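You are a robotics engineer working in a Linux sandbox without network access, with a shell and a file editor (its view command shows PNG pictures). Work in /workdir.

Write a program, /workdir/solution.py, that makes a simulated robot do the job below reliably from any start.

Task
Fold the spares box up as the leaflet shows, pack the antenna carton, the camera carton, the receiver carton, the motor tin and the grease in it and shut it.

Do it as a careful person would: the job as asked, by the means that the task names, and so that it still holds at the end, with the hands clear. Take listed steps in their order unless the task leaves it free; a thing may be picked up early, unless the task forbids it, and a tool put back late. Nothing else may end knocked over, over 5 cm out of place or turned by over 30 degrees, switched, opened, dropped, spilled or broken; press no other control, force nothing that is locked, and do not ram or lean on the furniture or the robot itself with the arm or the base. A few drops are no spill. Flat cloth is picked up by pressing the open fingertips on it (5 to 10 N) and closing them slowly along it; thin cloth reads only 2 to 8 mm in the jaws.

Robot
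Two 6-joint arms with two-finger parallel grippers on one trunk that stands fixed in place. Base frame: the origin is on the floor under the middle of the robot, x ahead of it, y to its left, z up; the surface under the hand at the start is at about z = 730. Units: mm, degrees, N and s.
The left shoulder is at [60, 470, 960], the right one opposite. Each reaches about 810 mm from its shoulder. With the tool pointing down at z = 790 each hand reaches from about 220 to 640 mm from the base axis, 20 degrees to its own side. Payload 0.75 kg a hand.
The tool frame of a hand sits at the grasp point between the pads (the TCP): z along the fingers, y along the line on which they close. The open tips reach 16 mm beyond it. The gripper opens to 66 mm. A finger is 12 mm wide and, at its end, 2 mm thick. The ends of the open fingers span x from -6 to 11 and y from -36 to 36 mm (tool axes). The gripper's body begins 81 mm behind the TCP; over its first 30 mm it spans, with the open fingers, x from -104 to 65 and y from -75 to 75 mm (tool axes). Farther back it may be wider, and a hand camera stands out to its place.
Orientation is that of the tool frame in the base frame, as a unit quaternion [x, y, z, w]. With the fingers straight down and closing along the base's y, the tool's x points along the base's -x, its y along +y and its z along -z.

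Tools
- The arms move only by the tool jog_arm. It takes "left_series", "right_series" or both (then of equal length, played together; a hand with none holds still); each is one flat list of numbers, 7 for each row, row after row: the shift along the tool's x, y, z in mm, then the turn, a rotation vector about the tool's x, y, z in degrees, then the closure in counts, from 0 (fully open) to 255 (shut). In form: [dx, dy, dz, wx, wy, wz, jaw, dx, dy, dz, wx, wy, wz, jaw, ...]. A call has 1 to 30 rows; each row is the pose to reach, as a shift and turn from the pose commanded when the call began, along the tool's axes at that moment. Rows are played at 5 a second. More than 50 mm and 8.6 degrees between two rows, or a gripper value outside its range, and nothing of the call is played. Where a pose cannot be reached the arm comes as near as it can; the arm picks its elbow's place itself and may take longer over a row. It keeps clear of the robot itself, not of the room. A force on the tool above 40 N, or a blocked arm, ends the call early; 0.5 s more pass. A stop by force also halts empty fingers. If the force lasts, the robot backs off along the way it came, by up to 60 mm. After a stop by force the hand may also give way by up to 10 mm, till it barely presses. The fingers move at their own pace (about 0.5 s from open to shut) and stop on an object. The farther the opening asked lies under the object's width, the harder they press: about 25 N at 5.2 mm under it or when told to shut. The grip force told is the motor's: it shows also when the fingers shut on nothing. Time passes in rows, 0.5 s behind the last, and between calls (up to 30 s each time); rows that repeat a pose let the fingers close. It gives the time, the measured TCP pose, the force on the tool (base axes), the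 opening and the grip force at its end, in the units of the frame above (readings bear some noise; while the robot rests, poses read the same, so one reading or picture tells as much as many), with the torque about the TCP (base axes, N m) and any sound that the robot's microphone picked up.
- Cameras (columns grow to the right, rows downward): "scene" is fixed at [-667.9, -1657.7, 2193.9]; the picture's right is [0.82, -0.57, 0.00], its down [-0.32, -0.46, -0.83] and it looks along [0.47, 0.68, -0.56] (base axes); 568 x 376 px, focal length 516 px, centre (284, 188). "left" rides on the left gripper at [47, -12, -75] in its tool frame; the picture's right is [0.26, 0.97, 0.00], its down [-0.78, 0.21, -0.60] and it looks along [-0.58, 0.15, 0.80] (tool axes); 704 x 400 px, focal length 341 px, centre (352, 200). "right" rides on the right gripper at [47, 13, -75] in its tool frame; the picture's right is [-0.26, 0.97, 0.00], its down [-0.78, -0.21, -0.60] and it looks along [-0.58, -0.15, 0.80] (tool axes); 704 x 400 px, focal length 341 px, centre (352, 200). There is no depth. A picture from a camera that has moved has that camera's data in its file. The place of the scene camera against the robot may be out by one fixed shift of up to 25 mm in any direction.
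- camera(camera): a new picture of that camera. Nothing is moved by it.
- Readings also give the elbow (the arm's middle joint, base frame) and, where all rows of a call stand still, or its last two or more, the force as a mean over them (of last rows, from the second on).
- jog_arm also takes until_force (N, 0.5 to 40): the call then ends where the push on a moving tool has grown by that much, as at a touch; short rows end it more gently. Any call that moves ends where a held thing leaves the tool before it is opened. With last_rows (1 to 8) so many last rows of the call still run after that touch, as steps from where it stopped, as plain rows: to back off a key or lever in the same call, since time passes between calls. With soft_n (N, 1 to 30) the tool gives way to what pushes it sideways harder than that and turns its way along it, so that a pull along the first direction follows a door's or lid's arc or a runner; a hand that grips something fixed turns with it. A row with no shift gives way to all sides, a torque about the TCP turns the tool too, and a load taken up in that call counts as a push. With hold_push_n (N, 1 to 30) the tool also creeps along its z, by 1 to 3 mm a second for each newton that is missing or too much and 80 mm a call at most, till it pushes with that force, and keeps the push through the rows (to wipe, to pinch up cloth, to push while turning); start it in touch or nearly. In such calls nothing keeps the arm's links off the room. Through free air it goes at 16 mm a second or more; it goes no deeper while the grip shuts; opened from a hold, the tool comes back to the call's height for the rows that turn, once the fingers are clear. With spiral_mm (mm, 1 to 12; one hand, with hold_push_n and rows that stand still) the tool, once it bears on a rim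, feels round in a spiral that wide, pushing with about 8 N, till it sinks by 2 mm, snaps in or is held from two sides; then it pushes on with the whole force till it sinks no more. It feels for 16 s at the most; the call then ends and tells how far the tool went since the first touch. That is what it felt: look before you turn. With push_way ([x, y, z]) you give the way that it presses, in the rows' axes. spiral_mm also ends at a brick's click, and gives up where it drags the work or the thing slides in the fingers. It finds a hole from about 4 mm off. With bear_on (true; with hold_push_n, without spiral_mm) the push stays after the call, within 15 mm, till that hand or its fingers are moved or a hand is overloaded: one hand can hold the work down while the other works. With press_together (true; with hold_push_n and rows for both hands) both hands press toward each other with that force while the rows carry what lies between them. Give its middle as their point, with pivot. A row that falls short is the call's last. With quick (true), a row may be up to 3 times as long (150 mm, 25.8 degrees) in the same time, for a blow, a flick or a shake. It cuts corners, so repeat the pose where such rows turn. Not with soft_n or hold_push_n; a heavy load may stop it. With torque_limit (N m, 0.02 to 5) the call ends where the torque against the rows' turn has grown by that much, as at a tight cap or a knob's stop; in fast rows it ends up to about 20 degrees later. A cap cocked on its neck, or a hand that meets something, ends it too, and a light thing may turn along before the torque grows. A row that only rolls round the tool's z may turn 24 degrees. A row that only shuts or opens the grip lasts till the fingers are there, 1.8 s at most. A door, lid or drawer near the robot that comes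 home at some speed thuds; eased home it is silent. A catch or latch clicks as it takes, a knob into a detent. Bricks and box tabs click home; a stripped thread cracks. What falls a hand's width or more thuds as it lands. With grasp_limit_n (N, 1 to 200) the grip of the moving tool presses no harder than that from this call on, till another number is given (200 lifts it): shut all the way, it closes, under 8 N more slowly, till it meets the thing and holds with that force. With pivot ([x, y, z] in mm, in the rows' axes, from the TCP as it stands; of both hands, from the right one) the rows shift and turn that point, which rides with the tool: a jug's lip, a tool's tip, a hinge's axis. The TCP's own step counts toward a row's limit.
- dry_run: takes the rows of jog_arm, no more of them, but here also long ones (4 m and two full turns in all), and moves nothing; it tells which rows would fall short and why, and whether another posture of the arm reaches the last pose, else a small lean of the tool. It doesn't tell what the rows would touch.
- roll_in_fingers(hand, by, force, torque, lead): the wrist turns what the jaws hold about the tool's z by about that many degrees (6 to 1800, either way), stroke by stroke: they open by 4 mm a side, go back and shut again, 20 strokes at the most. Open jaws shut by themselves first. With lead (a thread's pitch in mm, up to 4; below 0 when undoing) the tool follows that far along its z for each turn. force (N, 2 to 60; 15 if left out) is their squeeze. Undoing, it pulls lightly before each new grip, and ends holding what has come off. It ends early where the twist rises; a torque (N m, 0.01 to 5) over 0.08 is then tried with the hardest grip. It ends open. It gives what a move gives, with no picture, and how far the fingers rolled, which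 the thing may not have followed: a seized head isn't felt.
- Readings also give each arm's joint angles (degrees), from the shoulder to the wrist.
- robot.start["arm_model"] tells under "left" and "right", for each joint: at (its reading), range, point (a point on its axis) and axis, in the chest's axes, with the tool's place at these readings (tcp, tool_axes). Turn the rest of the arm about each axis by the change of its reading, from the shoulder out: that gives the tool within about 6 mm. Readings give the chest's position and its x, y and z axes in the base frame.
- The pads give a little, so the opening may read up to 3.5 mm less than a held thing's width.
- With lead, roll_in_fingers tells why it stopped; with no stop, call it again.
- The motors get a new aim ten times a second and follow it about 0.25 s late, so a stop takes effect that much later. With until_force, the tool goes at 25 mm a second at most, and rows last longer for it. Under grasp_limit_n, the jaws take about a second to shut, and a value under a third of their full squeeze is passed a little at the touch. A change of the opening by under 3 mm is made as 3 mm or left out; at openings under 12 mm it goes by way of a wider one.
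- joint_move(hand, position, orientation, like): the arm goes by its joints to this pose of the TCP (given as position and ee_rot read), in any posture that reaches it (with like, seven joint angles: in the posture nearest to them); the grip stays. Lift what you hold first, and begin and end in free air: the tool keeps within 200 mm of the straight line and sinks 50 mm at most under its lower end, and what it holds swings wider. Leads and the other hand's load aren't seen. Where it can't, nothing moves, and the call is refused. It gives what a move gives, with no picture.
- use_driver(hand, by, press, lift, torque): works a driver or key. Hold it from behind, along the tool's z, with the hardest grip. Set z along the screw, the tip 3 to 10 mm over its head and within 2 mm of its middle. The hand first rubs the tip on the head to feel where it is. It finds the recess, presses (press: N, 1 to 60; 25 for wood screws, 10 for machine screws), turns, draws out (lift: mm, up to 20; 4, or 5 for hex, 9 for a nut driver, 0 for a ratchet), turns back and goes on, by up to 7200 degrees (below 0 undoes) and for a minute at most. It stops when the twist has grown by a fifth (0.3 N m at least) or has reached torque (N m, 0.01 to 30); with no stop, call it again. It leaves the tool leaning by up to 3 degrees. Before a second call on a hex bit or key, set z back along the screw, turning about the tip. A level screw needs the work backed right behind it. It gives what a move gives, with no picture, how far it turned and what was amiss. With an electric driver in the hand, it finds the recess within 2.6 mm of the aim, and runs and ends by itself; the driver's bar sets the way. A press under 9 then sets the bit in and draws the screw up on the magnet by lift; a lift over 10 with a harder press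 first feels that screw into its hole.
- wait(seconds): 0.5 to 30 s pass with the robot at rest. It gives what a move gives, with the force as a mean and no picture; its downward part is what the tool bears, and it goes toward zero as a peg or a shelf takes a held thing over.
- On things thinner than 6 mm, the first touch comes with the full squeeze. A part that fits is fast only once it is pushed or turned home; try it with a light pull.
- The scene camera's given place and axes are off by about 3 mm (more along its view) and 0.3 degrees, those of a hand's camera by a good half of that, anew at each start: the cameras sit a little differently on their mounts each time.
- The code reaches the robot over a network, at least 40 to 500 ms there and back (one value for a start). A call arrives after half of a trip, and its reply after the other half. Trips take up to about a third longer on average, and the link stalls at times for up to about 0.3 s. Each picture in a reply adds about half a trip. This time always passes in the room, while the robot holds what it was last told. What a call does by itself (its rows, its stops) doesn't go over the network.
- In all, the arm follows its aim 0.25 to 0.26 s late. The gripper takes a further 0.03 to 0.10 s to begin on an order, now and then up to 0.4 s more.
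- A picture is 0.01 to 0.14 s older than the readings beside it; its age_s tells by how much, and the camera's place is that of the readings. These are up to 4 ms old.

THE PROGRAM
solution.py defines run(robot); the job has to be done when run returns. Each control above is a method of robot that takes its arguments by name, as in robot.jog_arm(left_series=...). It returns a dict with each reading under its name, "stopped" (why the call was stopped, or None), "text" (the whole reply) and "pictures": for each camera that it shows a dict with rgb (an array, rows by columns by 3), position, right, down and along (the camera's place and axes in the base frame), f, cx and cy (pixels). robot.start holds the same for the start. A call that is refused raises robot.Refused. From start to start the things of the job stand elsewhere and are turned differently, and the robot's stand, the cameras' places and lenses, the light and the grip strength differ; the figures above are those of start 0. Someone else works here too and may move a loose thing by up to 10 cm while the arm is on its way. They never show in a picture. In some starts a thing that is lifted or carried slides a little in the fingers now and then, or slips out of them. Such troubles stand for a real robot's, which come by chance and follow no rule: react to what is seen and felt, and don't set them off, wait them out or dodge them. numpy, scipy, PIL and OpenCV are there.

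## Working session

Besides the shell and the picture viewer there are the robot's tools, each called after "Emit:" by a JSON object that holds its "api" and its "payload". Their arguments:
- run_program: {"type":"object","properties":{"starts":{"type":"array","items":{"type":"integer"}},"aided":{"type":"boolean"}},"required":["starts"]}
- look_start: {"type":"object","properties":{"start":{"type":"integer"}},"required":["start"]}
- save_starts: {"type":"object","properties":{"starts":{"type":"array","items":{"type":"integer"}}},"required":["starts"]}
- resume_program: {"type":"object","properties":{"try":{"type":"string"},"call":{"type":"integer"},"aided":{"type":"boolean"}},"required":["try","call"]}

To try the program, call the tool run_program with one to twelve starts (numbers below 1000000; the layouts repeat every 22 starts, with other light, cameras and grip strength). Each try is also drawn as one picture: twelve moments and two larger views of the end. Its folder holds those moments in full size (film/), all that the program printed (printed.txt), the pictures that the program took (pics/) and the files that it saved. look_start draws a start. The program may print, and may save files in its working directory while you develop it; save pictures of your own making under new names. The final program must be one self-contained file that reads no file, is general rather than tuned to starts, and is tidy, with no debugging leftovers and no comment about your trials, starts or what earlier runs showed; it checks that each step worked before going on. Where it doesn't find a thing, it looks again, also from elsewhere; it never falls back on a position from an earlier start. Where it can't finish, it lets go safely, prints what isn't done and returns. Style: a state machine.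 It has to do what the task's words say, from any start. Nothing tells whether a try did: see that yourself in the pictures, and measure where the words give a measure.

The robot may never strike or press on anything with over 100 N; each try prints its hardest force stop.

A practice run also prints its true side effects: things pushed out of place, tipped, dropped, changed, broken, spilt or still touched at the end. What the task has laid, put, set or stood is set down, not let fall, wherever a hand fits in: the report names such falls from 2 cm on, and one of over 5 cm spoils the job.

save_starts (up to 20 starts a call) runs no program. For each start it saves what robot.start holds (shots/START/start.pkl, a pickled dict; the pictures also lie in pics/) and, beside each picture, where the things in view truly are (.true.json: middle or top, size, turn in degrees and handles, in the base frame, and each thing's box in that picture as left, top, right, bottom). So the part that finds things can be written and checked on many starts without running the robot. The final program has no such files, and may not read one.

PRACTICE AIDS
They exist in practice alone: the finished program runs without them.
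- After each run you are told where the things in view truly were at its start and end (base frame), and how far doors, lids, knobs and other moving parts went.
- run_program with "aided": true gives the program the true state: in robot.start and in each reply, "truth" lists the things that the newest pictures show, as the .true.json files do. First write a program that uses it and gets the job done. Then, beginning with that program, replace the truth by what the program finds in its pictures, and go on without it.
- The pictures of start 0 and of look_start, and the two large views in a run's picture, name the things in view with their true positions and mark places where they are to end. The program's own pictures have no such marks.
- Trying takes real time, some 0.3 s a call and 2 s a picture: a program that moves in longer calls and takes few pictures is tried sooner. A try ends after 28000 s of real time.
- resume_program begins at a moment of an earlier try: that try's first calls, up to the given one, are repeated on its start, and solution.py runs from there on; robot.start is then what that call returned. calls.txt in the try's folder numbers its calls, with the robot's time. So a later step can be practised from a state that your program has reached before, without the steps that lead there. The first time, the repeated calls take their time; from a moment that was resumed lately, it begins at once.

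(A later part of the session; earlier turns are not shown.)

```bash
cd /workdir && cat src/1_geo.py
```

```text
"""Folds the spares box, packs the five spares in it and shuts it.

The hand cameras first measure the flat card from several postures, which calibrates both arms. After that every
move is planned in the box's own frame (u towards the lid, v to its left, z up from the table) and is checked by
fitting a hinged model of the card to a new picture. Units are mm, degrees and N.
"""
from collections import Counter, namedtuple
from dataclasses import dataclass
from enum import Enum
from itertools import product

import cv2
import numpy as np
from scipy.spatial.transform import Rotation

TABLE = 730.0
STAND_FRONT, STAND_BOTTOM, STAND_TOP = 176.0, 775.0, 838.0
SIGN = {"left": 1, "right": -1}
OTHER = {"left": "right", "right": "left"}


class Trouble(Exception):
    """A step did not work out."""


class LostHold(Trouble):
    """What the fingers held has left them."""


# ---------------------------------------------------------------------------------------------------- geometry

def frame(shift=(0, 0, 0), turn=(0, 0, 0)):
    pose = np.eye(4)
    pose[:3, :3] = cv2.Rodrigues(np.radians(np.asarray(turn, float)))[0]
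    pose[:3, 3] = shift
    return pose


def at(x, y, z):
    return frame((x, y, z))


def rx(angle):
    return frame(turn=(angle, 0, 0))


def ry(angle):
    return frame(turn=(0, angle, 0))


def rz(angle):
    return frame(turn=(0, 0, angle))


def on_table(x, y, yaw=0.0):
    return frame((x, y, TABLE), (0, 0, yaw))


def yaw_of(pose):
    return float(np.degrees(np.arctan2(pose[1, 0], pose[0, 0])))


def inverse(pose):
    result = np.eye(4)
    result[:3, :3] = pose[:3, :3].T
    result[:3, 3] = -pose[:3, :3].T @ pose[:3, 3]
    return result


def apply(pose, points):
    return np.asarray(points, float) @ pose[:3, :3].T + pose[:3, 3]


def step_between(start, end):
    """Shift and rotation vector that lead from one pose to another, in the axes of the first."""
    step = inverse(start) @ end
    return np.r_[step[:3, 3], Rotation.from_matrix(step[:3, :3]).as_rotvec(degrees=True)]


def apart(start, end):
    step = step_between(start, end)
    return np.linalg.norm(step[:3]), np.linalg.norm(step[3:])


def blend(start, end, share):
    step = step_between(start, end) * share
    return start @ frame(step[:3], step[3:])


def raised(pose, height):
    return at(0, 0, height) @ pose


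def glide(start, end, parts=6):
    """Level poses along a straight line, turning the shorter way about the vertical."""
    turn = (yaw_of(end) - yaw_of(start) + 180) % 360 - 180
    return [frame(start[:3, 3] + (end[:3, 3] - start[:3, 3]) * share, (0, 0, yaw_of(start) + turn * share))
            for share in np.linspace(0, 1, parts + 1)]


def ray(angle):
    """Direction (y, z) of a panel that lay towards -y and has been folded by this angle."""
    return np.array([-np.cos(np.radians(angle)), np.sin(np.radians(angle))])


def tween(keys, parts):
    """The key rows with evenly spaced rows between them."""
    keys = np.array(keys, float)
    return [keys[0]] + [a + (b - a) * k / parts for a, b in zip(keys, keys[1:]) for k in range(1, parts + 1)]


def block(xs, ys, zs):
    return np.array(list(product(xs, ys, zs)), float)


def common_area(*solids):
    """The area that two convex solids share when seen from above."""
    return cv2.intersectConvexConvex(*(cv2.convexHull(solid[:, :2].astype(np.float32)) for solid in solids))[0]


DOWN = ry(180)
MIRROR = np.diag([1.0, -1.0, 1.0, 1.0])
FINGERTIPS = at(-3, 0, -16)


# -------------------------------------------------------------------------------------------------------- arms

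def finger_solids(gap):
    finger = [np.vstack([block((-2, 9), (0, 2.5), (17.5,)), block((-27, 27), (5, 26), (-47,))]),
              block((-27, 29), (5, 30), (-72, -47))]
    return [(part + (0, gap / 2, 0)) * (1, s, 1) for part in finger for s in (1, -1)]


HAND_SOLIDS = [block((-26, 28), (-80, 80), (-101, -69)), block((-107, -30), (-25, 25), (-148, -92)),
               block((25, 70), (-33, 33), (-100, -64)), block((-40, 40), (-40, 40), (-260, -98))]


class Arm:
    """One arm's kinematics, as built and as calibrated."""

    UPPER, FOREARM, WRIST = np.array([59.55, 0.0, 300.0]), 300.0, 199.7
    RANGE = np.array([[-175, 175], [-104, 70], [18, 178], [-175, 175], [8, 126], [-175, 175]], float)
    # Expected errors of: joint zeros, shoulder place and tilt, elbow, forearm, camera place and axes.
    SPREAD = np.array([.8, .4, .5, 2.5, 2, 2.5, 4, 4, 4, .3, .3] + [1.4] * 6 + [1.6] * 3 + [.15] * 3)
    PERFECT = np.zeros(len(SPREAD))

    def __init__(self, name):
        self.shoulder = np.array([60.0, 470.0 * SIGN[name], 960.0])
        self.sense = np.array([-SIGN[name], 1, 1, -SIGN[name], 1, -SIGN[name]])
        self.errors = self.PERFECT.copy()

    def links(self, joints, errors):
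        a = (joints + errors[:6]) * self.sense
        chain = [frame(self.shoulder + errors[6:9], (*errors[9:11], 0)) @ rz(a[0])]
        for link in (ry(a[1]), frame(self.UPPER + errors[11:14], (0, a[2] - 90, 0)),
                     frame(errors[14:17] + (self.FOREARM, 0, 0), (a[3], 0, 0)), ry(a[4]),
                     frame((self.WRIST, 0, 0), (a[5], 0, 0)), ry(90)):
            chain.append(chain[-1] @ link)
        return chain

    def read_pose(self, joints):
        return self.links(joints, self.PERFECT)[-1]

    def true_pose(self, joints):
        return self.links(joints, self.errors)[-1]

    def camera(self, joints, mount, errors=None):
        errors = self.errors if errors is None else errors
        return self.links(joints, errors)[-1] @ mount @ frame(errors[17:20], errors[20:23])

    def read_joints(self, pose, side=1):
        """Joint angles at which the arm would read this pose, with the wrist bent to this side."""
        wrist = pose[:3, 3] - self.WRIST * pose[:3, 2] - self.shoulder
        upper, crank = np.linalg.norm(self.UPPER), np.degrees(np.arctan2(self.UPPER[0], self.UPPER[2]))
        span = np.clip(np.linalg.norm(wrist), 20, upper + self.FOREARM - 1e-6)
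        waist = np.degrees(np.arctan2(wrist[1], wrist[0]))
        rise = np.degrees(np.arctan2(wrist[2], np.hypot(wrist[0], wrist[1])))
        spread = np.degrees(np.arccos((upper ** 2 + span ** 2 - self.FOREARM ** 2) / (2 * upper * span)))
        bend = np.degrees(np.arccos((upper ** 2 + self.FOREARM ** 2 - span ** 2) / (2 * upper * self.FOREARM)))
        shoulder, elbow = 90 - rise - spread - crank, 180 - bend + crank
        r = inverse(rz(waist) @ ry(shoulder + elbow - 90)) @ pose @ ry(-90)
        pitch = np.degrees(np.arccos(np.clip(r[0, 0], -1, 1)))
        roll, spin = np.degrees(np.arctan2(side * r[[1, 0], [0, 1]], side * r[[2, 0], [0, 2]] * (-1, 1)))
        return self.sense * (waist, shoulder, elbow, roll, side * pitch, spin)

    def solve(self, pose):
        """Joint readings at which the tool truly has this pose; a pose out of reach gives a stretched arm."""
        goal = pose
        for _ in range(3):
            joints = self.read_joints(goal) - self.errors[:6]
            goal = goal @ inverse(self.true_pose(joints)) @ pose
        return joints

    def margin(self, joints):
        """Degrees left to the nearest joint limit or to a straight wrist."""
        return min(np.min(joints - self.RANGE[:, 0]), np.min(self.RANGE[:, 1] - joints))

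    def room(self, poses):
        """The least margin along a path; negative if the wrist would flip or the hand meet the robot's stand."""
        path = np.array([self.solve(pose) for pose in poses])
        x, _, z = np.vstack([apply(pose, np.vstack(HAND_SOLIDS)) for pose in poses]).T
        if np.any(np.abs(np.diff(path, axis=0)) > 70) or np.any((x < STAND_FRONT) & (z < STAND_TOP)):
            return -1.0
        return min(map(self.margin, path))

    def torques(self, joints, force):
        """Joint torques (N m) that make the tool push with this force."""
        chain = self.links(joints, self.errors)
        return self.sense * [np.cross(link[:3, axis], chain[-1][:3, 3] - link[:3, 3]) @ force / 1000
                             for link, axis in zip(chain, (2, 1, 1, 0, 1, 0))]


@dataclass
class Way:
    """A waypoint: true tool pose, jaw opening, and the force that the tool is to push with (base axes)."""
    pose: np.ndarray
    gap: float
    force: np.ndarray = (0.0, 0.0, 0.0)

    def towards(self, other, share):
        return Way(blend(self.pose, other.pose, share), self.gap + (other.gap - self.gap) * share,
                   np.add(self.force, np.subtract(other.force, self.force) * share))

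    def slack(self):
        return Way(self.pose, self.gap)

    def raised(self, height):
        return Way(raised(self.pose, height), self.gap)


class Hand:
    """A hand's readings, and the commands that bring its soft, sticky joints to a waypoint."""

    # The joints' sag and friction in degrees: a constant, and a part for each metre that the arm is stretched out.
    SAG = np.array([[0, 0, .11, 0, 0, 0], [0, 2.15, .85, 0, 0, 0]])
    FRICTION = np.array([[.1, 0, .4, .19, .25, .18], [0, 1.7, 0, 0, 0, 0]])
    STIFFNESS = np.array([1.2, 3.5, 3.8, .8, 2.3, .5])

    def __init__(self, name, reply):
        self.name, self.arm = name, Arm(name)
        self.trend, self.drift = np.zeros(6), np.zeros(6)
        self.read(reply)
        self.aim = Way(self.pose, self.gap)
        self.sent, self.sent_is_known = self.reading, False

    def read(self, reply):
        turn = Rotation.from_quat(reply[self.name + "_ee_rot"]).as_rotvec(degrees=True)
        self.reading = frame(reply[self.name + "_position"], turn)
        self.joints = self.arm.read_joints(self.reading, 1 if reply[self.name + "_joint angles"][5] > 0 else -1)
        self.gap, self.load = reply[self.name + "_finger_gap"], reply[self.name + "_wrist_force"][2]

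    @property
    def pose(self):
        return self.arm.true_pose(self.joints)

    def settle(self):
        """Takes the place where the hand stands as its aim."""
        self.aim = Way(self.pose, self.aim.gap)

    def commands(self, start, ways):
        joints, result = self.arm.solve(start.pose), []
        for way in ways:
            before, joints = joints, self.arm.solve(way.pose)
            if self.arm.margin(joints) < 0.5:
                raise Trouble(f"the {self.name} hand cannot reach {way.pose[:3, 3].round()}")
            self.trend = np.clip(self.trend + (joints - before) / 0.06, -1, 1)
            wrist = way.pose[:3, 3] - Arm.WRIST * way.pose[:3, 2] - self.arm.shoulder
            stretch = np.array([1, np.hypot(wrist[0], wrist[1]) / 1000])
            lead = stretch @ self.FRICTION * self.trend + self.arm.torques(joints, way.force) / self.STIFFNESS
            result.append((self.arm.read_pose(joints - stretch @ self.SAG - self.drift + lead), way.gap))
        return result

    def learn(self, joints_before):
        """Takes the lag that is left after a move through free air into account."""
        wanted = self.arm.solve(self.aim.pose)
        moved = (np.abs(self.trend) > 0.99) & (np.abs(wanted - joints_before) > 0.1)
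        self.drift = np.clip(self.drift + 0.8 * moved * (self.joints - wanted), -0.8, 0.8)


class Rig:
    """Both hands, and all calls to the robot."""

    def __init__(self, robot):
        self.robot = robot
        self.hands = {name: Hand(name, robot.start) for name in SIGN}
        self.heard = ""

    def call(self, control, **arguments):
        try:
            reply = getattr(self.robot, control)(**arguments)
        except self.robot.Refused as refusal:
            raise Trouble(f"{control} was refused: {refusal}") from refusal
        if "left_position" in reply:
            for hand in self.hands.values():
                hand.read(reply)
        self.heard += reply.get("heard") or ""
        return reply

    def swing(self, name, pose):
        """A joint move; afterwards the commanded pose is known exactly."""
        hand = self.hands[name]
        joints = hand.arm.solve(pose)
        command = hand.arm.read_pose(joints)
        self.call("joint_move", hand=name, position=command[:3, 3].tolist(),
                  orientation=Rotation.from_matrix(command[:3, :3]).as_quat().tolist(),
                  like=np.insert(joints, 2, 0).tolist())
        hand.sent, hand.sent_is_known, hand.drift = command, True, np.zeros(6)
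        hand.settle()

    def play(self, paths, step=25, turn=7, dwell=0, free=False, **options):
        """Runs hands through their waypoints, which are paired one to one. With free, no contact is expected."""
        hands = [self.hands[name] for name in paths]
        if free:
            for hand in hands:
                hand.settle()
        count = max(len(path) for path in paths.values())
        keys = [[hand.aim, *paths[hand.name]] + paths[hand.name][-1:] * (count - len(paths[hand.name])) for hand in hands]
        dense = [[] for _ in hands]
        for i in range(count):
            size = max(max(*np.divide(apart(key[i].pose, key[i + 1].pose), (step, turn)),
                           np.linalg.norm(np.subtract(key[i + 1].force, key[i].force)) / 6) for key in keys)
            parts = max(1, int(np.ceil(size - 1e-6)))
            for ways, key in zip(dense, keys):
                ways += [key[i].towards(key[i + 1], k / parts) for k in range(1, parts + 1)]
        rows = [hand.commands(hand.aim, ways + ways[-1:] * dwell) for hand, ways in zip(hands, dense)]
        before = [hand.joints for hand in hands]
        for hand, key in zip(hands, keys):
            hand.aim = key[-1]
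        self.send(hands, list(zip(*rows)), options)
        if free:
            for hand, joints in zip(hands, before):
                hand.learn(joints)

    def send(self, hands, rows, options):
        """Sends rows of (command, gap), one pair for each hand, in as many calls as they need."""
        short, last = [], [hand.sent for hand in hands]
        for row in rows:
            parts = 1 + int(max(max(np.divide(apart(a, b), (48, 8.4))) for a, (b, _) in zip(last, row)))
            short += [[(blend(a, b, k / parts), gap) for a, (b, gap) in zip(last, row)] for k in range(1, parts + 1)]
            last = [command for command, _ in row]
        for first in range(0, len(short), 30):
            series = {}
            for hand, column in zip(hands, zip(*short[first:first + 30])):
                series[hand.name + "_series"] = [round(float(value), 3) for command, gap in column for value in
                                                 (*step_between(hand.sent, command), np.clip(255 - gap * 255 / 66, 0, 255))]
                hand.sent = column[-1][0]
            reply = self.call("jog_arm", **series, **options)
            reason = reply["stopped"] or next((key for key in reply if "out of reach" in key), None)
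            if reason:
                for hand in self.hands.values():
                    hand.sent, hand.sent_is_known = hand.reading, False
                    hand.settle()
                raise (LostHold if "left the tool" in reason else Trouble)(reason)

    def insist(self, name, ways, **options):
        """Moves a hand whose fingers may lose their hold on the way; both hands then take up their aims again."""
        paths = {hand.name: ways if hand.name == name else [hand.aim] for hand in self.hands.values()}
        try:
            self.play({name: ways}, **options)
        except LostHold:
            self.play(paths, **options)

    def press(self, name, ways, limit):
        """Goes on through waypoints one at a time, till the hand reads this much upward force."""
        for way in ways:
            if self.hands[name].load > limit:
                return
            self.play({name: [way]})

    def route(self, name, goal, clear):
        """Waypoints up to a clear height, over to the goal with all joints turning evenly, and down."""
        hand = self.hands[name]
        start, end = (raised(pose, max(0, TABLE + clear + 16 - pose[2, 3])) for pose in (hand.pose, goal.pose))
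        first, last = hand.arm.solve(start), hand.arm.solve(end)
        ways = [Way(start, hand.aim.gap)]
        parts = 1 + int(np.abs(last - first).max() / 20)
        for share in np.arange(1, parts) / parts:
            pose = hand.arm.true_pose(first + (last - first) * share)
            dip = start[2, 3] + (end[2, 3] - start[2, 3]) * share - pose[2, 3]
            ways.append(Way(raised(pose, max(dip, 0)), hand.aim.gap + (goal.gap - hand.aim.gap) * share))
        return ways + [Way(end, goal.gap), goal]

    def go(self, name, *ways, clear=85, exact=True):
        """Travels to the first waypoint from above, on through the others, and corrects what is left."""
        hand = self.hands[name]
        self.play({name: self.route(name, ways[0], clear) + list(ways[1:])}, step=30, turn=8, free=True)
        for _ in range(2 * exact):
            if apart(hand.pose, hand.aim.pose)[0] > 1.2:
                self.play({name: [hand.aim]}, free=True)

    def lower(self, name, way, *heights):
        """Comes straight down to a waypoint, and makes up for the lag that shows at each of these heights."""
        for height in heights:
            self.play({name: [way.raised(height)]}, step=12, free=True)
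        self.play({name: [way]}, step=8)

    def rest(self, *names):
        """Eases hands off what they touch and takes them out of the way."""
        for name in names:
            hand, home = self.hands[name], at(330, 300 * SIGN[name], 930) @ rx(-15 * SIGN[name]) @ DOWN
            if np.any(hand.aim.force):
                hand.settle()
                self.play({name: [hand.aim, hand.aim.raised(10)]}, step=10)
            if apart(hand.pose, home)[0] > 25:
                self.go(name, Way(home, hand.aim.gap), clear=130, exact=False)
            if not hand.sent_is_known:
                self.swing(name, raised(home, 12))


class Bench:
    """Writes a hand's moves in a frame whose -y points to that hand's side, as for the right hand."""

    def __init__(self, rig, name, pose):
        self.rig, self.hand, self.pose = rig, rig.hands[name], pose
        self.flip = MIRROR if name == "left" else np.eye(4)

    def go(self, *ways, **options):
        self.rig.go(self.hand.name, *ways, **options)

    def play(self, *ways, **options):
        self.rig.play({self.hand.name: list(ways)}, **options)

    def insist(self, *ways, **options):
        self.rig.insist(self.hand.name, list(ways), **options)

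    def press(self, ways, limit):
        self.rig.press(self.hand.name, ways, limit)

    def way(self, tool, gap, force=(0, 0)):
        axes = self.pose @ self.flip
        return Way(axes @ tool @ self.flip, gap, axes[:3, 1:3] @ force)

    def tips(self, point, lean, gap, force=(0, 0), offset=0.0):
        """Puts the middle of the fingertips at (y, z); the hand leans to its own side."""
        return self.way(at(0, *point) @ rx(lean) @ DOWN @ FINGERTIPS @ at(0, -offset, 0), gap, force)

    def outer(self, point, lean, gap, force=(0, 0)):
        return self.tips(point, lean, gap, force, -gap / 2)

    def inner(self, point, lean, gap, force=(0, 0)):
        return self.tips(point, lean, gap, force, gap / 2 + 1)

    def outer_place(self):
        tool = self.flip @ inverse(self.pose) @ self.hand.pose @ self.flip
        return apply(tool, (3, -self.hand.gap / 2, 16))[1:]
```

```bash
cd /workdir && cat src/2_vis.py
```

```text
# ---------------------------------------------------------------------------------------------------- the card

CARD = 3.0
SIDE_V, EAR_U, WING_V, WING_U = 86.0, 58.0, 80.5, 174.0
FRONT_U, BACK_U, LID_U, FLAP_U = 61.5, 62.0, 107.3, 220.0
WALL, WALL_TOP = 45.0, 7.6


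def card_panels():
    """For each panel: its parent, a point and the direction of its crease, and its outline on the flat card."""
    def strip(u0, u1, v):
        return [(u0, -v), (u1, -v), (u1, v), (u0, v)]

    panels = {
        "base": (None, (0, 0), (1, 0), strip(-FRONT_U, BACK_U, 86.5)),
        "front wall": ("base", (-FRONT_U, 0), (0, 1), strip(-106.5, -FRONT_U, 87.5)),
        "wall top": ("front wall", (-106.5, 0), (0, 1), strip(-114.1, -106.5, 84.3)),
        "inner wall": ("wall top", (-114.1, 0), (0, 1), strip(-158.4, -114.1, 83)),
        "back wall": ("base", (BACK_U, 0), (0, -1), strip(BACK_U, LID_U, 87.4)),
        "lid": ("back wall", (LID_U, 0), (0, -1), strip(LID_U, FLAP_U, 83.2)),
        "flap": ("lid", (FLAP_U, 0), (0, -1), [(FLAP_U, -77.6), (256.8, -65.8), (256.8, 65.8), (FLAP_U, 77.6)])}
    for name, s in SIGN.items():
        for part, parent, point, axis, outline in (
                ("side", "base", (0, s * SIDE_V), (s, 0), [(-59.6, 86), (59.6, 86), (59.6, 132), (-59.6, 132)]),
                ("front ear", name + " side", (-EAR_U, 0), (0, 1),
                 [(-118.5, 89.8), (-58, 89.8), (-58, 130.1), (-98.5, 130.1), (-118.5, 120.1)]),
                ("back ear", name + " side", (EAR_U, 0), (0, -1),
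                 [(58, 89.8), (110.3, 89.8), (110.3, 120.1), (90.3, 130.1), (58, 130.1)]),
                ("wing", "lid", (0, s * WING_V), (s, 0), [(213.7, 82), (198.8, 119.5), (154, 119.5), (138.6, 112),
                                                          (125.4, 102.4), (116.7, 93.8), (112.3, 87.3), (110.6, 82)]),
                ("tab", "inner wall", (0, 0), (0, 1), [(-161, 30), (-158.4, 30), (-158.4, 63), (-161, 63)])):
            panels[f"{name} {part}"] = (parent, point, axis, [(u, s * v) for u, v in outline])
    return panels


class Card:
    """The hinged model of the card, with sample points along all its edges."""

    def __init__(self):
        self.panels = card_panels()
        self.corners, samples = [], []
        for index, (*_, outline) in enumerate(self.panels.values()):
            outline = np.array(outline, float)
            self.corners.append(np.array([(*point, z) for point in outline for z in (0, CARD)]))
            for a, b in zip(outline, np.roll(outline, -1, 0)):
                length = np.linalg.norm(b - a)
                count = int(length / 4)
                samples += [(index, *(a + (b - a) * (k + 0.5) / count), z, *(b - a) / length, 0)
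                            for k in range(count) for z in (0, CARD)]
        samples = np.array(samples)
        self.owner, self.points, self.tangents = samples[:, 0].astype(int), samples[:, 1:4], samples[:, 4:]

    def frames(self, pose, angles):
        frames = {None: pose}
        for name, (parent, point, axis, _) in self.panels.items():
            frames[name] = frames[parent]
            if angles.get(name):
                crease = np.array([*point, CARD / 2])
                frames[name] = frames[parent] @ frame(crease, np.multiply([*axis, 0], angles[name])) @ frame(-crease)
        return np.array([frames[name] for name in self.panels])

    def solids(self, pose, angles):
        return [apply(panel, corners) for panel, corners in zip(self.frames(pose, angles), self.corners)]

    def samples(self, pose, angles, chosen=slice(None)):
        frames = self.frames(pose, angles)[self.owner[chosen]]
        return (np.einsum("nij,nj->ni", frames[:, :3, :3], self.points[chosen]) + frames[:, :3, 3],
                np.einsum("nij,nj->ni", frames[:, :3, :3], self.tangents[chosen]))


MODEL = Card()


# ---------------------------------------------------------------------------------------------------- pictures

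def fill_hull(mask, points, value):
    cv2.fillConvexPoly(mask, cv2.convexHull(np.round(points * 8).astype(np.int32)), value, shift=3)


class View:
    """What a camera sees from one place, past the solids that block it."""

    def __init__(self, camera, lens, blockers):
        self.camera, self.to_camera = camera, inverse(camera)
        self.focal, self.centre, self.shape = lens
        self.free = cv2.erode(1 - self.silhouette(blockers), np.ones((11, 11), np.uint8))

    def pixels(self, points):
        seen = apply(self.to_camera, points)
        return self.centre + self.focal * seen[..., :2] / np.maximum(seen[..., 2:], 1.0)

    def silhouette(self, solids):
        mask, near = np.zeros(self.shape, np.uint8), 3.0
        for solid in solids:
            seen = apply(self.to_camera, solid)
            front, behind = seen[seen[:, 2] > near], seen[seen[:, 2] <= near]
            if len(front):
                cuts = [a + (b - a) * (a[2] - near) / (a[2] - b[2]) for b in behind for a in front]
                front = np.vstack([front, *cuts])
                fill_hull(mask, self.centre + self.focal * front[:, :2] / front[:, 2:], 1)
        return mask

    @staticmethod
    def sample(image, pixels, method=cv2.INTER_LINEAR):
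        pixels = pixels.astype(np.float32)
        return cv2.remap(image, pixels[..., 0], pixels[..., 1], method, borderValue=0)

    def plan(self, image, centre, half, cell, height):
        """The image redrawn on a level square round this point; rows run along x, columns along y."""
        steps = np.arange(-half, half + 1) * cell
        x, y = np.meshgrid(centre[0] + steps, centre[1] + steps, indexing="ij")
        return self.sample(image, self.pixels(np.stack([x, y, np.full_like(x, height)], -1)))

    def cast(self, points, height):
        """Where the rays from the camera through these points meet a level plane."""
        eye = self.camera[:3, 3]
        return (eye + (points - eye) * (eye[2] - height) / np.maximum(eye[2] - points[..., 2:], 1e-3))[..., :2]

    def ground(self, pixel, height):
        return self.cast(apply(self.camera, [*(np.subtract(pixel, self.centre) / self.focal), 1]), height)

    def outline(self, pose, angles):
        """The model's samples that lie on its visible silhouette: indices, pixels and outward normals."""
        points, tangents = MODEL.samples(pose, angles)
        pixels = self.pixels(points)
        along = self.pixels(points + tangents) - pixels
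        normals = along[:, ::-1] * (1, -1) / (np.linalg.norm(along, axis=1, keepdims=True) + 1e-9)
        across = pixels[:, None] + normals[:, None] * np.array([-4, -2.5, -1.3, 0, 1.3, 2.5, 4])[:, None]
        inside = self.sample(self.silhouette(MODEL.solids(pose, angles)), across, cv2.INTER_NEAREST)
        outward = inside[:, :2].all(1) & ~inside[:, 4:].any(1)
        inward = inside[:, 5:].all(1) & ~inside[:, :3].any(1)
        normals[inward] *= -1
        chosen = np.flatnonzero((outward | inward) & self.sample(self.free, across, cv2.INTER_NEAREST).all(1))
        return chosen, pixels[chosen], normals[chosen]

    def slopes(self, pose, angles, loose, outline):
        """How far the outline moves outward for each shift and turn of the box and for each loose crease."""
        chosen, pixels, normals = outline
        nudged = [(pose @ frame(*np.split(step, 2)), angles) for step in np.eye(6) * 0.01]
        nudged += [(pose, {**angles, name: angles[name] + 0.01}) for name in loose]
        return np.array([((self.pixels(MODEL.samples(*state, chosen)[0]) - pixels) * normals).sum(1) / 0.01
                         for state in nudged]).T


class Picture(View):
    """A view with its image, split into brightness and two colour ratios that shading does not change."""

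    def __init__(self, camera, lens, blockers, rgb, white):
        super().__init__(camera, lens, blockers)
        logs = np.log(cv2.GaussianBlur(rgb.astype(np.float32), (0, 0), 0.7) + 4)
        self.light = logs.mean(2)
        warm, green = logs[..., 0] - logs[..., 2], logs[..., 1] - (logs[..., 0] + logs[..., 2]) / 2
        if white is None:
            lit = (self.free > 0) & (self.light > np.log(35))
            white = np.percentile(warm[lit], 20) + 0.01, np.median(green[lit & (warm < np.percentile(warm[lit], 30))])
        self.white, self.warm, self.green = white, warm - white[0], green - white[1]
        self.usable = self.free * ((self.warm < 1.0) & (self.warm > -0.3) & (np.abs(self.green - 0.02) < 0.16))
        self.card = (np.clip((self.warm - 0.2) / 0.1, -1, 1) * self.usable).astype(np.float32)

    def edges(self, pixels, normals, radius):
        """Distance along each normal to the card's edge, NaN where none shows."""
        pitch = max(0.5, radius / 16)
        width = max(3, round(3 / pitch))
        half = int(radius / pitch) + width + 1
        steps = np.arange(-half, half + 1) * pitch
        across = pixels[:, None] + normals[:, None] * steps[:, None]
        warm = np.cumsum(np.pad(np.clip(self.sample(self.warm, across), -0.1, 0.5), ((0, 0), (1, 0))), 1)
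        bad = np.cumsum(np.pad(self.sample(self.usable, across, cv2.INTER_NEAREST) == 0, ((0, 0), (1, 0))), 1)
        i = np.arange(width, len(steps) - width)
        inner, outer = (warm[:, i] - warm[:, i - width]) / width, (warm[:, i + width + 1] - warm[:, i + 1]) / width
        drop = inner - outer
        valid = (bad[:, i + width + 1] == bad[:, i - width]) & (inner > 0.17) & (outer < 0.27) & (drop > 0.13)
        before, peak, after = drop[:, :-2], drop[:, 1:-1], drop[:, 2:]
        valid, offsets = valid[:, 1:-1] & (peak >= before) & (peak >= after), steps[i[1:-1]]
        best = np.arange(len(pixels)), np.argmax(valid * peak * (1 - 0.35 * (offsets / offsets[-1]) ** 2), 1)
        vertex = 0.5 * (before - after)[best] / np.minimum((before - 2 * peak + after)[best], -1e-4)
        return np.where(valid[best], offsets[best[1]] + pitch * vertex, np.nan)

    def overlap(self, pose, angles):
        """Card pixels less other pixels that the model covers."""
        return float(np.sum(self.card * self.silhouette(MODEL.solids(pose, angles))))

    def agreement(self, pose, angles):
        """The share of the model's silhouette, and of the card next to it, on which model and picture agree."""
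        shape = self.silhouette(MODEL.solids(pose, angles))
        near = cv2.dilate(shape, np.ones((41, 41), np.uint8))
        card, other = self.card > 0.5, self.card < -0.5
        return np.sum(card * shape) / max(np.sum(card * near) + np.sum(other * shape), 1)

    def match(self, evidence, solids, around, reach, cell, height, yaws):
        """The place and yaw near a point at which the solids' silhouette covers the most evidence."""
        shadows = [[self.cast(apply(on_table(*around, yaw), solid), height) - around for solid in solids] for yaw in yaws]
        size = int(max(np.abs(part).max() for shadow in shadows for part in shadow) / cell) + 2
        slide = int(reach / cell)
        plan = self.plan(evidence, around, size + slide, cell, height)
        best = -np.inf, None
        for yaw, shadow in zip(yaws, shadows):
            template = np.zeros((2 * size + 1,) * 2, np.float32)
            for part in shadow:
                fill_hull(template, part[:, ::-1] / cell + size, 1.0)
            _, score, _, (column, row) = cv2.minMaxLoc(cv2.matchTemplate(plan, template, cv2.TM_CCORR))
            if score > best[0]:
                best = score, on_table(*(np.subtract((row, column), slide) * cell + around), yaw)
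        return best[1]


# --------------------------------------------------------------------------------------------- finding the box

Fit = namedtuple("Fit", "pose angles information found share")
Measured = namedtuple("Measured", "trust pose angles picture")
CALIBRATED, UNCALIBRATED = (30, 30, 1.0, 0.25, 0.25, 10), (40, 40, 15, 4, 4, 10)


def align(picture, pose, angles, loose, spread, radii=(24, 12, 6, 3, 3)):
    """Fits the box's pose and its loose creases to the card's edges in a picture."""
    prior = 1 / np.r_[spread, np.full(len(loose), 5.0)] ** 2
    change = np.zeros(len(prior))
    fit = Fit(pose, angles, np.zeros((6, 6)), 0, 0.0)
    for radius in radii:
        outline = picture.outline(fit.pose, fit.angles)
        if len(outline[0]) < 30:
            return fit._replace(found=0, share=0.0)
        offsets = picture.edges(*outline[1:], radius)
        seen = ~np.isnan(offsets)
        slopes, offsets = picture.slopes(fit.pose, fit.angles, loose, outline)[seen], offsets[seen]
        step = np.zeros(len(prior))
        for shrink in (4, 6, 8, 10):
            scale = max(0.6, radius / shrink)
            weighted = slopes.T * 0.25 / (scale ** 2 + (offsets - slopes @ step) ** 2)
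            step = np.linalg.solve(weighted @ slopes + np.diag(prior), weighted @ offsets - prior * change)
        change += step
        found = int(np.sum(np.abs(offsets - slopes @ step) < 1.5))
        fit = Fit(fit.pose @ frame(step[:3], step[3:6]),
                  {**fit.angles, **{name: fit.angles[name] + d for name, d in zip(loose, step[6:])}},
                  (weighted @ slopes)[:6, :6], found, found / len(seen))
    return fit


def search(picture, angles, yaws):
    """The rough pose of the box, wherever it is in the picture."""
    solids = MODEL.solids(np.eye(4), angles)
    pose = picture.match(picture.card, solids, picture.ground(picture.centre, TABLE), 260, 5.0, TABLE, yaws)
    return picture.match(picture.card, solids, pose[:2, 3], 20, 3.0, TABLE, yaw_of(pose) + np.arange(-8, 9, 2))


def measure(picture, pose, guesses, moved):
    """The best fit from several guesses of the crease angles, and its trust; the moved creases are searched widely."""
    def scan(place, angles):
        for name in moved:
            tries = [{**angles, name: angles[name] + d} for d in range(-30, 31, 3)]
            angles = max(tries, key=lambda a, now=angles[name]: picture.overlap(place, a) - 6 * abs(a[name] - now))
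        return angles

    fits = []
    for angles in guesses:
        loose = [name for name, angle in angles.items() if angle or name in moved]
        place = align(picture, pose, angles, [], CALIBRATED, (30, 16, 8, 4)).pose
        place = on_table(*place[:2, 3], yaw_of(place))
        fits.append(align(picture, place, scan(place, angles), loose, CALIBRATED, (10, 6, 4, 3, 3)))
    best = max(fits, key=lambda fit: picture.overlap(fit.pose, fit.angles) + 300 * (fit is fits[0]))
    trust = picture.agreement(best.pose, best.angles) * (best.found > 50 and best.share > 0.5)
    return Measured(trust, on_table(*best.pose[:2, 3], yaw_of(best.pose)), best.angles, picture)


Sighting = namedtuple("Sighting", "name joints mount box_in_camera information")


def calibrate(arms, sightings, box):
    """Fits both arms' errors and the flat card's place to all sightings. Returns that place and the worst misfit."""
    count = len(Arm.SPREAD)
    first = dict(zip(arms, (3, 3 + count)))
    values = np.r_[box[:2, 3], yaw_of(box), *(arm.errors for arm in arms.values())]
    prior = np.r_[np.zeros(3), np.tile(Arm.SPREAD, 2) ** -2.0]

    def misfit(sighting, x):
        errors = x[first[sighting.name]:][:count]
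        camera = arms[sighting.name].camera(sighting.joints, sighting.mount, errors)
        return step_between(camera @ sighting.box_in_camera, on_table(*x[:3]))

    floor = np.diag([.3, .3, .3, .05, .05, .05]) ** 2
    weights = [s.information @ np.linalg.inv(np.eye(6) + floor @ s.information) for s in sightings]
    for _ in range(3):
        matrix, gradient = np.diag(prior + 1e-6), prior * values
        for sighting, weight in zip(sightings, weights):
            now, slopes = misfit(sighting, values), np.zeros((6, len(values)))
            for i in (0, 1, 2, *range(first[sighting.name], first[sighting.name] + count)):
                slopes[:, i] = (misfit(sighting, values + 0.01 * (np.arange(len(values)) == i)) - now) / 0.01
            matrix, gradient = matrix + slopes.T @ weight @ slopes, gradient + slopes.T @ weight @ now
        values = values - np.linalg.solve(matrix, gradient)
    for name, arm in arms.items():
        arm.errors = values[first[name]:][:count]
    return on_table(*values[:3]), max(misfit(s, values) @ w @ misfit(s, values) for s, w in zip(sightings, weights))


# ------------------------------------------------------------------------------------------ finding the spares

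@dataclass(frozen=True)
class Spare:
    name: str
    size: tuple     # length, width and height
    colour: tuple   # hue in the plane of the two colour ratios, its tolerance, least strength; the tin has none
    hand: str
    slot: tuple     # u, v and the yaw of its length in the box
    grip: float = 0.0    # where it is taken along its length
    between: tuple = ()  # the spares between which it has to fit

    @property
    def round(self):
        return self.size[0] == self.size[1]

    def solid(self, bottom=0.0):
        length, width, height = self.size
        if self.round:
            return np.array([(*ray(a) * width / 2, z) for a in range(0, 360, 15) for z in (bottom, height)])
        return block((-length / 2, length / 2), (-width / 2, width / 2), (bottom, height))


SMALL_CARTONS = (Spare("camera carton", (46, 38, 21), (186, 32, 0.24), "left", (-19, -46, 0)),
                 Spare("receiver carton", (56, 34, 18), (95, 32, 0.24), "left", (-14, 48, 0)))
SPARES = (*SMALL_CARTONS,
          Spare("motor tin", (46, 46, 22), None, "right", (-10, 2, 90), between=SMALL_CARTONS),
          Spare("grease", (36, 36, 20), (21, 7, 0.7), "right", (30, -46, 0)),
          Spare("antenna carton", (92, 24, 20), (-22, 11, 0.62), "right", (38, 26, 90), grip=-14))


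def find_coloured(picture, spare, floor):
    """Pose of a carton, or of the jar by its lid, standing this high over the table; None if it is not in full view."""
    hue, tolerance, strength = spare.colour
    off_hue = np.abs((np.degrees(np.arctan2(picture.green, picture.warm)) - hue + 180) % 360 - 180)
    mask = picture.free * ((np.hypot(picture.warm, picture.green) > strength) & (off_hue < tolerance))
    for operation, size in ((cv2.MORPH_OPEN, 3), (cv2.MORPH_CLOSE, 5)):
        mask = cv2.morphologyEx(mask, operation, np.ones((size, size), np.uint8))
    blobs = sorted(cv2.findContours(mask, cv2.RETR_EXTERNAL, cv2.CHAIN_APPROX_SIMPLE)[0], key=cv2.contourArea)
    solid = spare.solid(spare.size[2] - 7 if spare.round else 0) + (0, 0, floor)
    top = TABLE + floor + spare.size[2]
    for blob in blobs[:-4:-1]:
        if cv2.contourArea(blob) < 120:
            break
        hull = np.zeros(picture.shape, np.uint8)
        cv2.fillConvexPoly(hull, cv2.convexHull(blob), 1)
        evidence = ((2.0 * hull - 1) * picture.free).astype(np.float32)
        pose = on_table(*picture.ground(np.argwhere(hull).mean(0)[::-1], top - spare.size[2] / 3))
        if np.linalg.norm(pose[:3, 3] - picture.camera[:3, 3]) > 2 * (picture.camera[2, 3] - TABLE):
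            continue
        for reach, cell, yaws in ((20, 1.5, np.arange(0, 180, 6)), (4, 0.6, np.arange(-5, 6))):
            pose = picture.match(evidence, [solid], pose[:2, 3], reach, cell, top, [0] if spare.round else yaw_of(pose) + yaws)
        shape = picture.silhouette([apply(pose, solid)])
        area = cv2.contourArea(cv2.convexHull(picture.pixels(apply(pose, solid)).astype(np.float32)))
        if np.sum(shape * picture.free) > 0.88 * area and np.sum(shape & hull) > 0.7 * np.sum((shape | hull) * picture.free):
            return raised(pose, floor)
    return None


def find_tin(picture, spare, floor):
    """Pose of the tin, by its lid: evenly grey, with a dark label whose middle is light with lettering."""
    def mean(image, mask):
        return cv2.filter2D(image, -1, mask.astype(np.float32) / mask.sum())

    top = TABLE + floor + spare.size[2]
    centre, half = picture.ground(picture.centre, top), int(0.8 * (picture.camera[2, 3] - top))
    light = picture.plan(picture.light, centre, half, 1.0, top)
    grey = (picture.free * (np.hypot(picture.warm, picture.green) < 0.3)).astype(np.float32)
    cells = np.moveaxis(np.mgrid[-19:20, -19:20], 0, -1)
    disc = np.linalg.norm(cells, axis=2) <= 19.5
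    clean = mean(picture.plan(grey, centre, half, 1.0, top), disc) > 0.9
    best = 0.22, None, None
    for angle in range(0, 180, 9):
        along, across = np.abs(cells @ ray(angle)), cells @ ray(angle + 90)
        metal, text = disc & (np.abs(across) > 9), (along < 14) & (np.abs(across) < 2.8)
        lid = mean(light, metal)
        border = np.maximum(*(mean(light, (along < 15) & (np.abs(across - side) < 0.9)) for side in (-5.3, 5.3)))
        mottle = np.sqrt(np.maximum(mean(light ** 2, metal) - lid ** 2, 0))
        _, score, _, cell = cv2.minMaxLoc((np.minimum(lid, mean(light, text)) - border - 2 * mottle) * clean)
        if score > best[0]:
            best = score, centre + cell[::-1] - half, (along > 16.5) | (np.abs(across) > 6.8) | text
    _, place, bright = best
    if place is None:
        return None
    likeness = cv2.matchTemplate(picture.plan(picture.light, place, 25, 1.0, top), bright.astype(np.float32),
                                 cv2.TM_CCOEFF_NORMED, mask=disc.astype(np.float32))
    return raised(on_table(*(place + cv2.minMaxLoc(likeness)[3][::-1] - 6)), floor)


def find_spare(picture, spare, floor=0.0):
    return (find_coloured if spare.colour else find_tin)(picture, spare, floor)


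def bare_table(pictures, centre, half, cell):
    """A plan of where the pictures show smooth, grey table and nothing else."""
    seen, busy = False, False
    for picture in pictures:
        light = cv2.GaussianBlur(picture.light, (0, 0), 1.0)
        slope = np.hypot(cv2.Sobel(light, cv2.CV_32F, 1, 0), cv2.Sobel(light, cv2.CV_32F, 0, 1)) / 8
        marked = (slope > 0.028) | (np.hypot(picture.warm, picture.green) > 0.3)
        marked = cv2.dilate((marked * picture.free).astype(np.uint8), np.ones((5, 5), np.uint8))
        seen = seen | (picture.plan(picture.free, centre, half, cell, TABLE) > 0)
        busy = busy | (picture.plan(marked, centre, half, cell, TABLE) > 0)
    return (seen & ~busy).astype(np.uint8)
```

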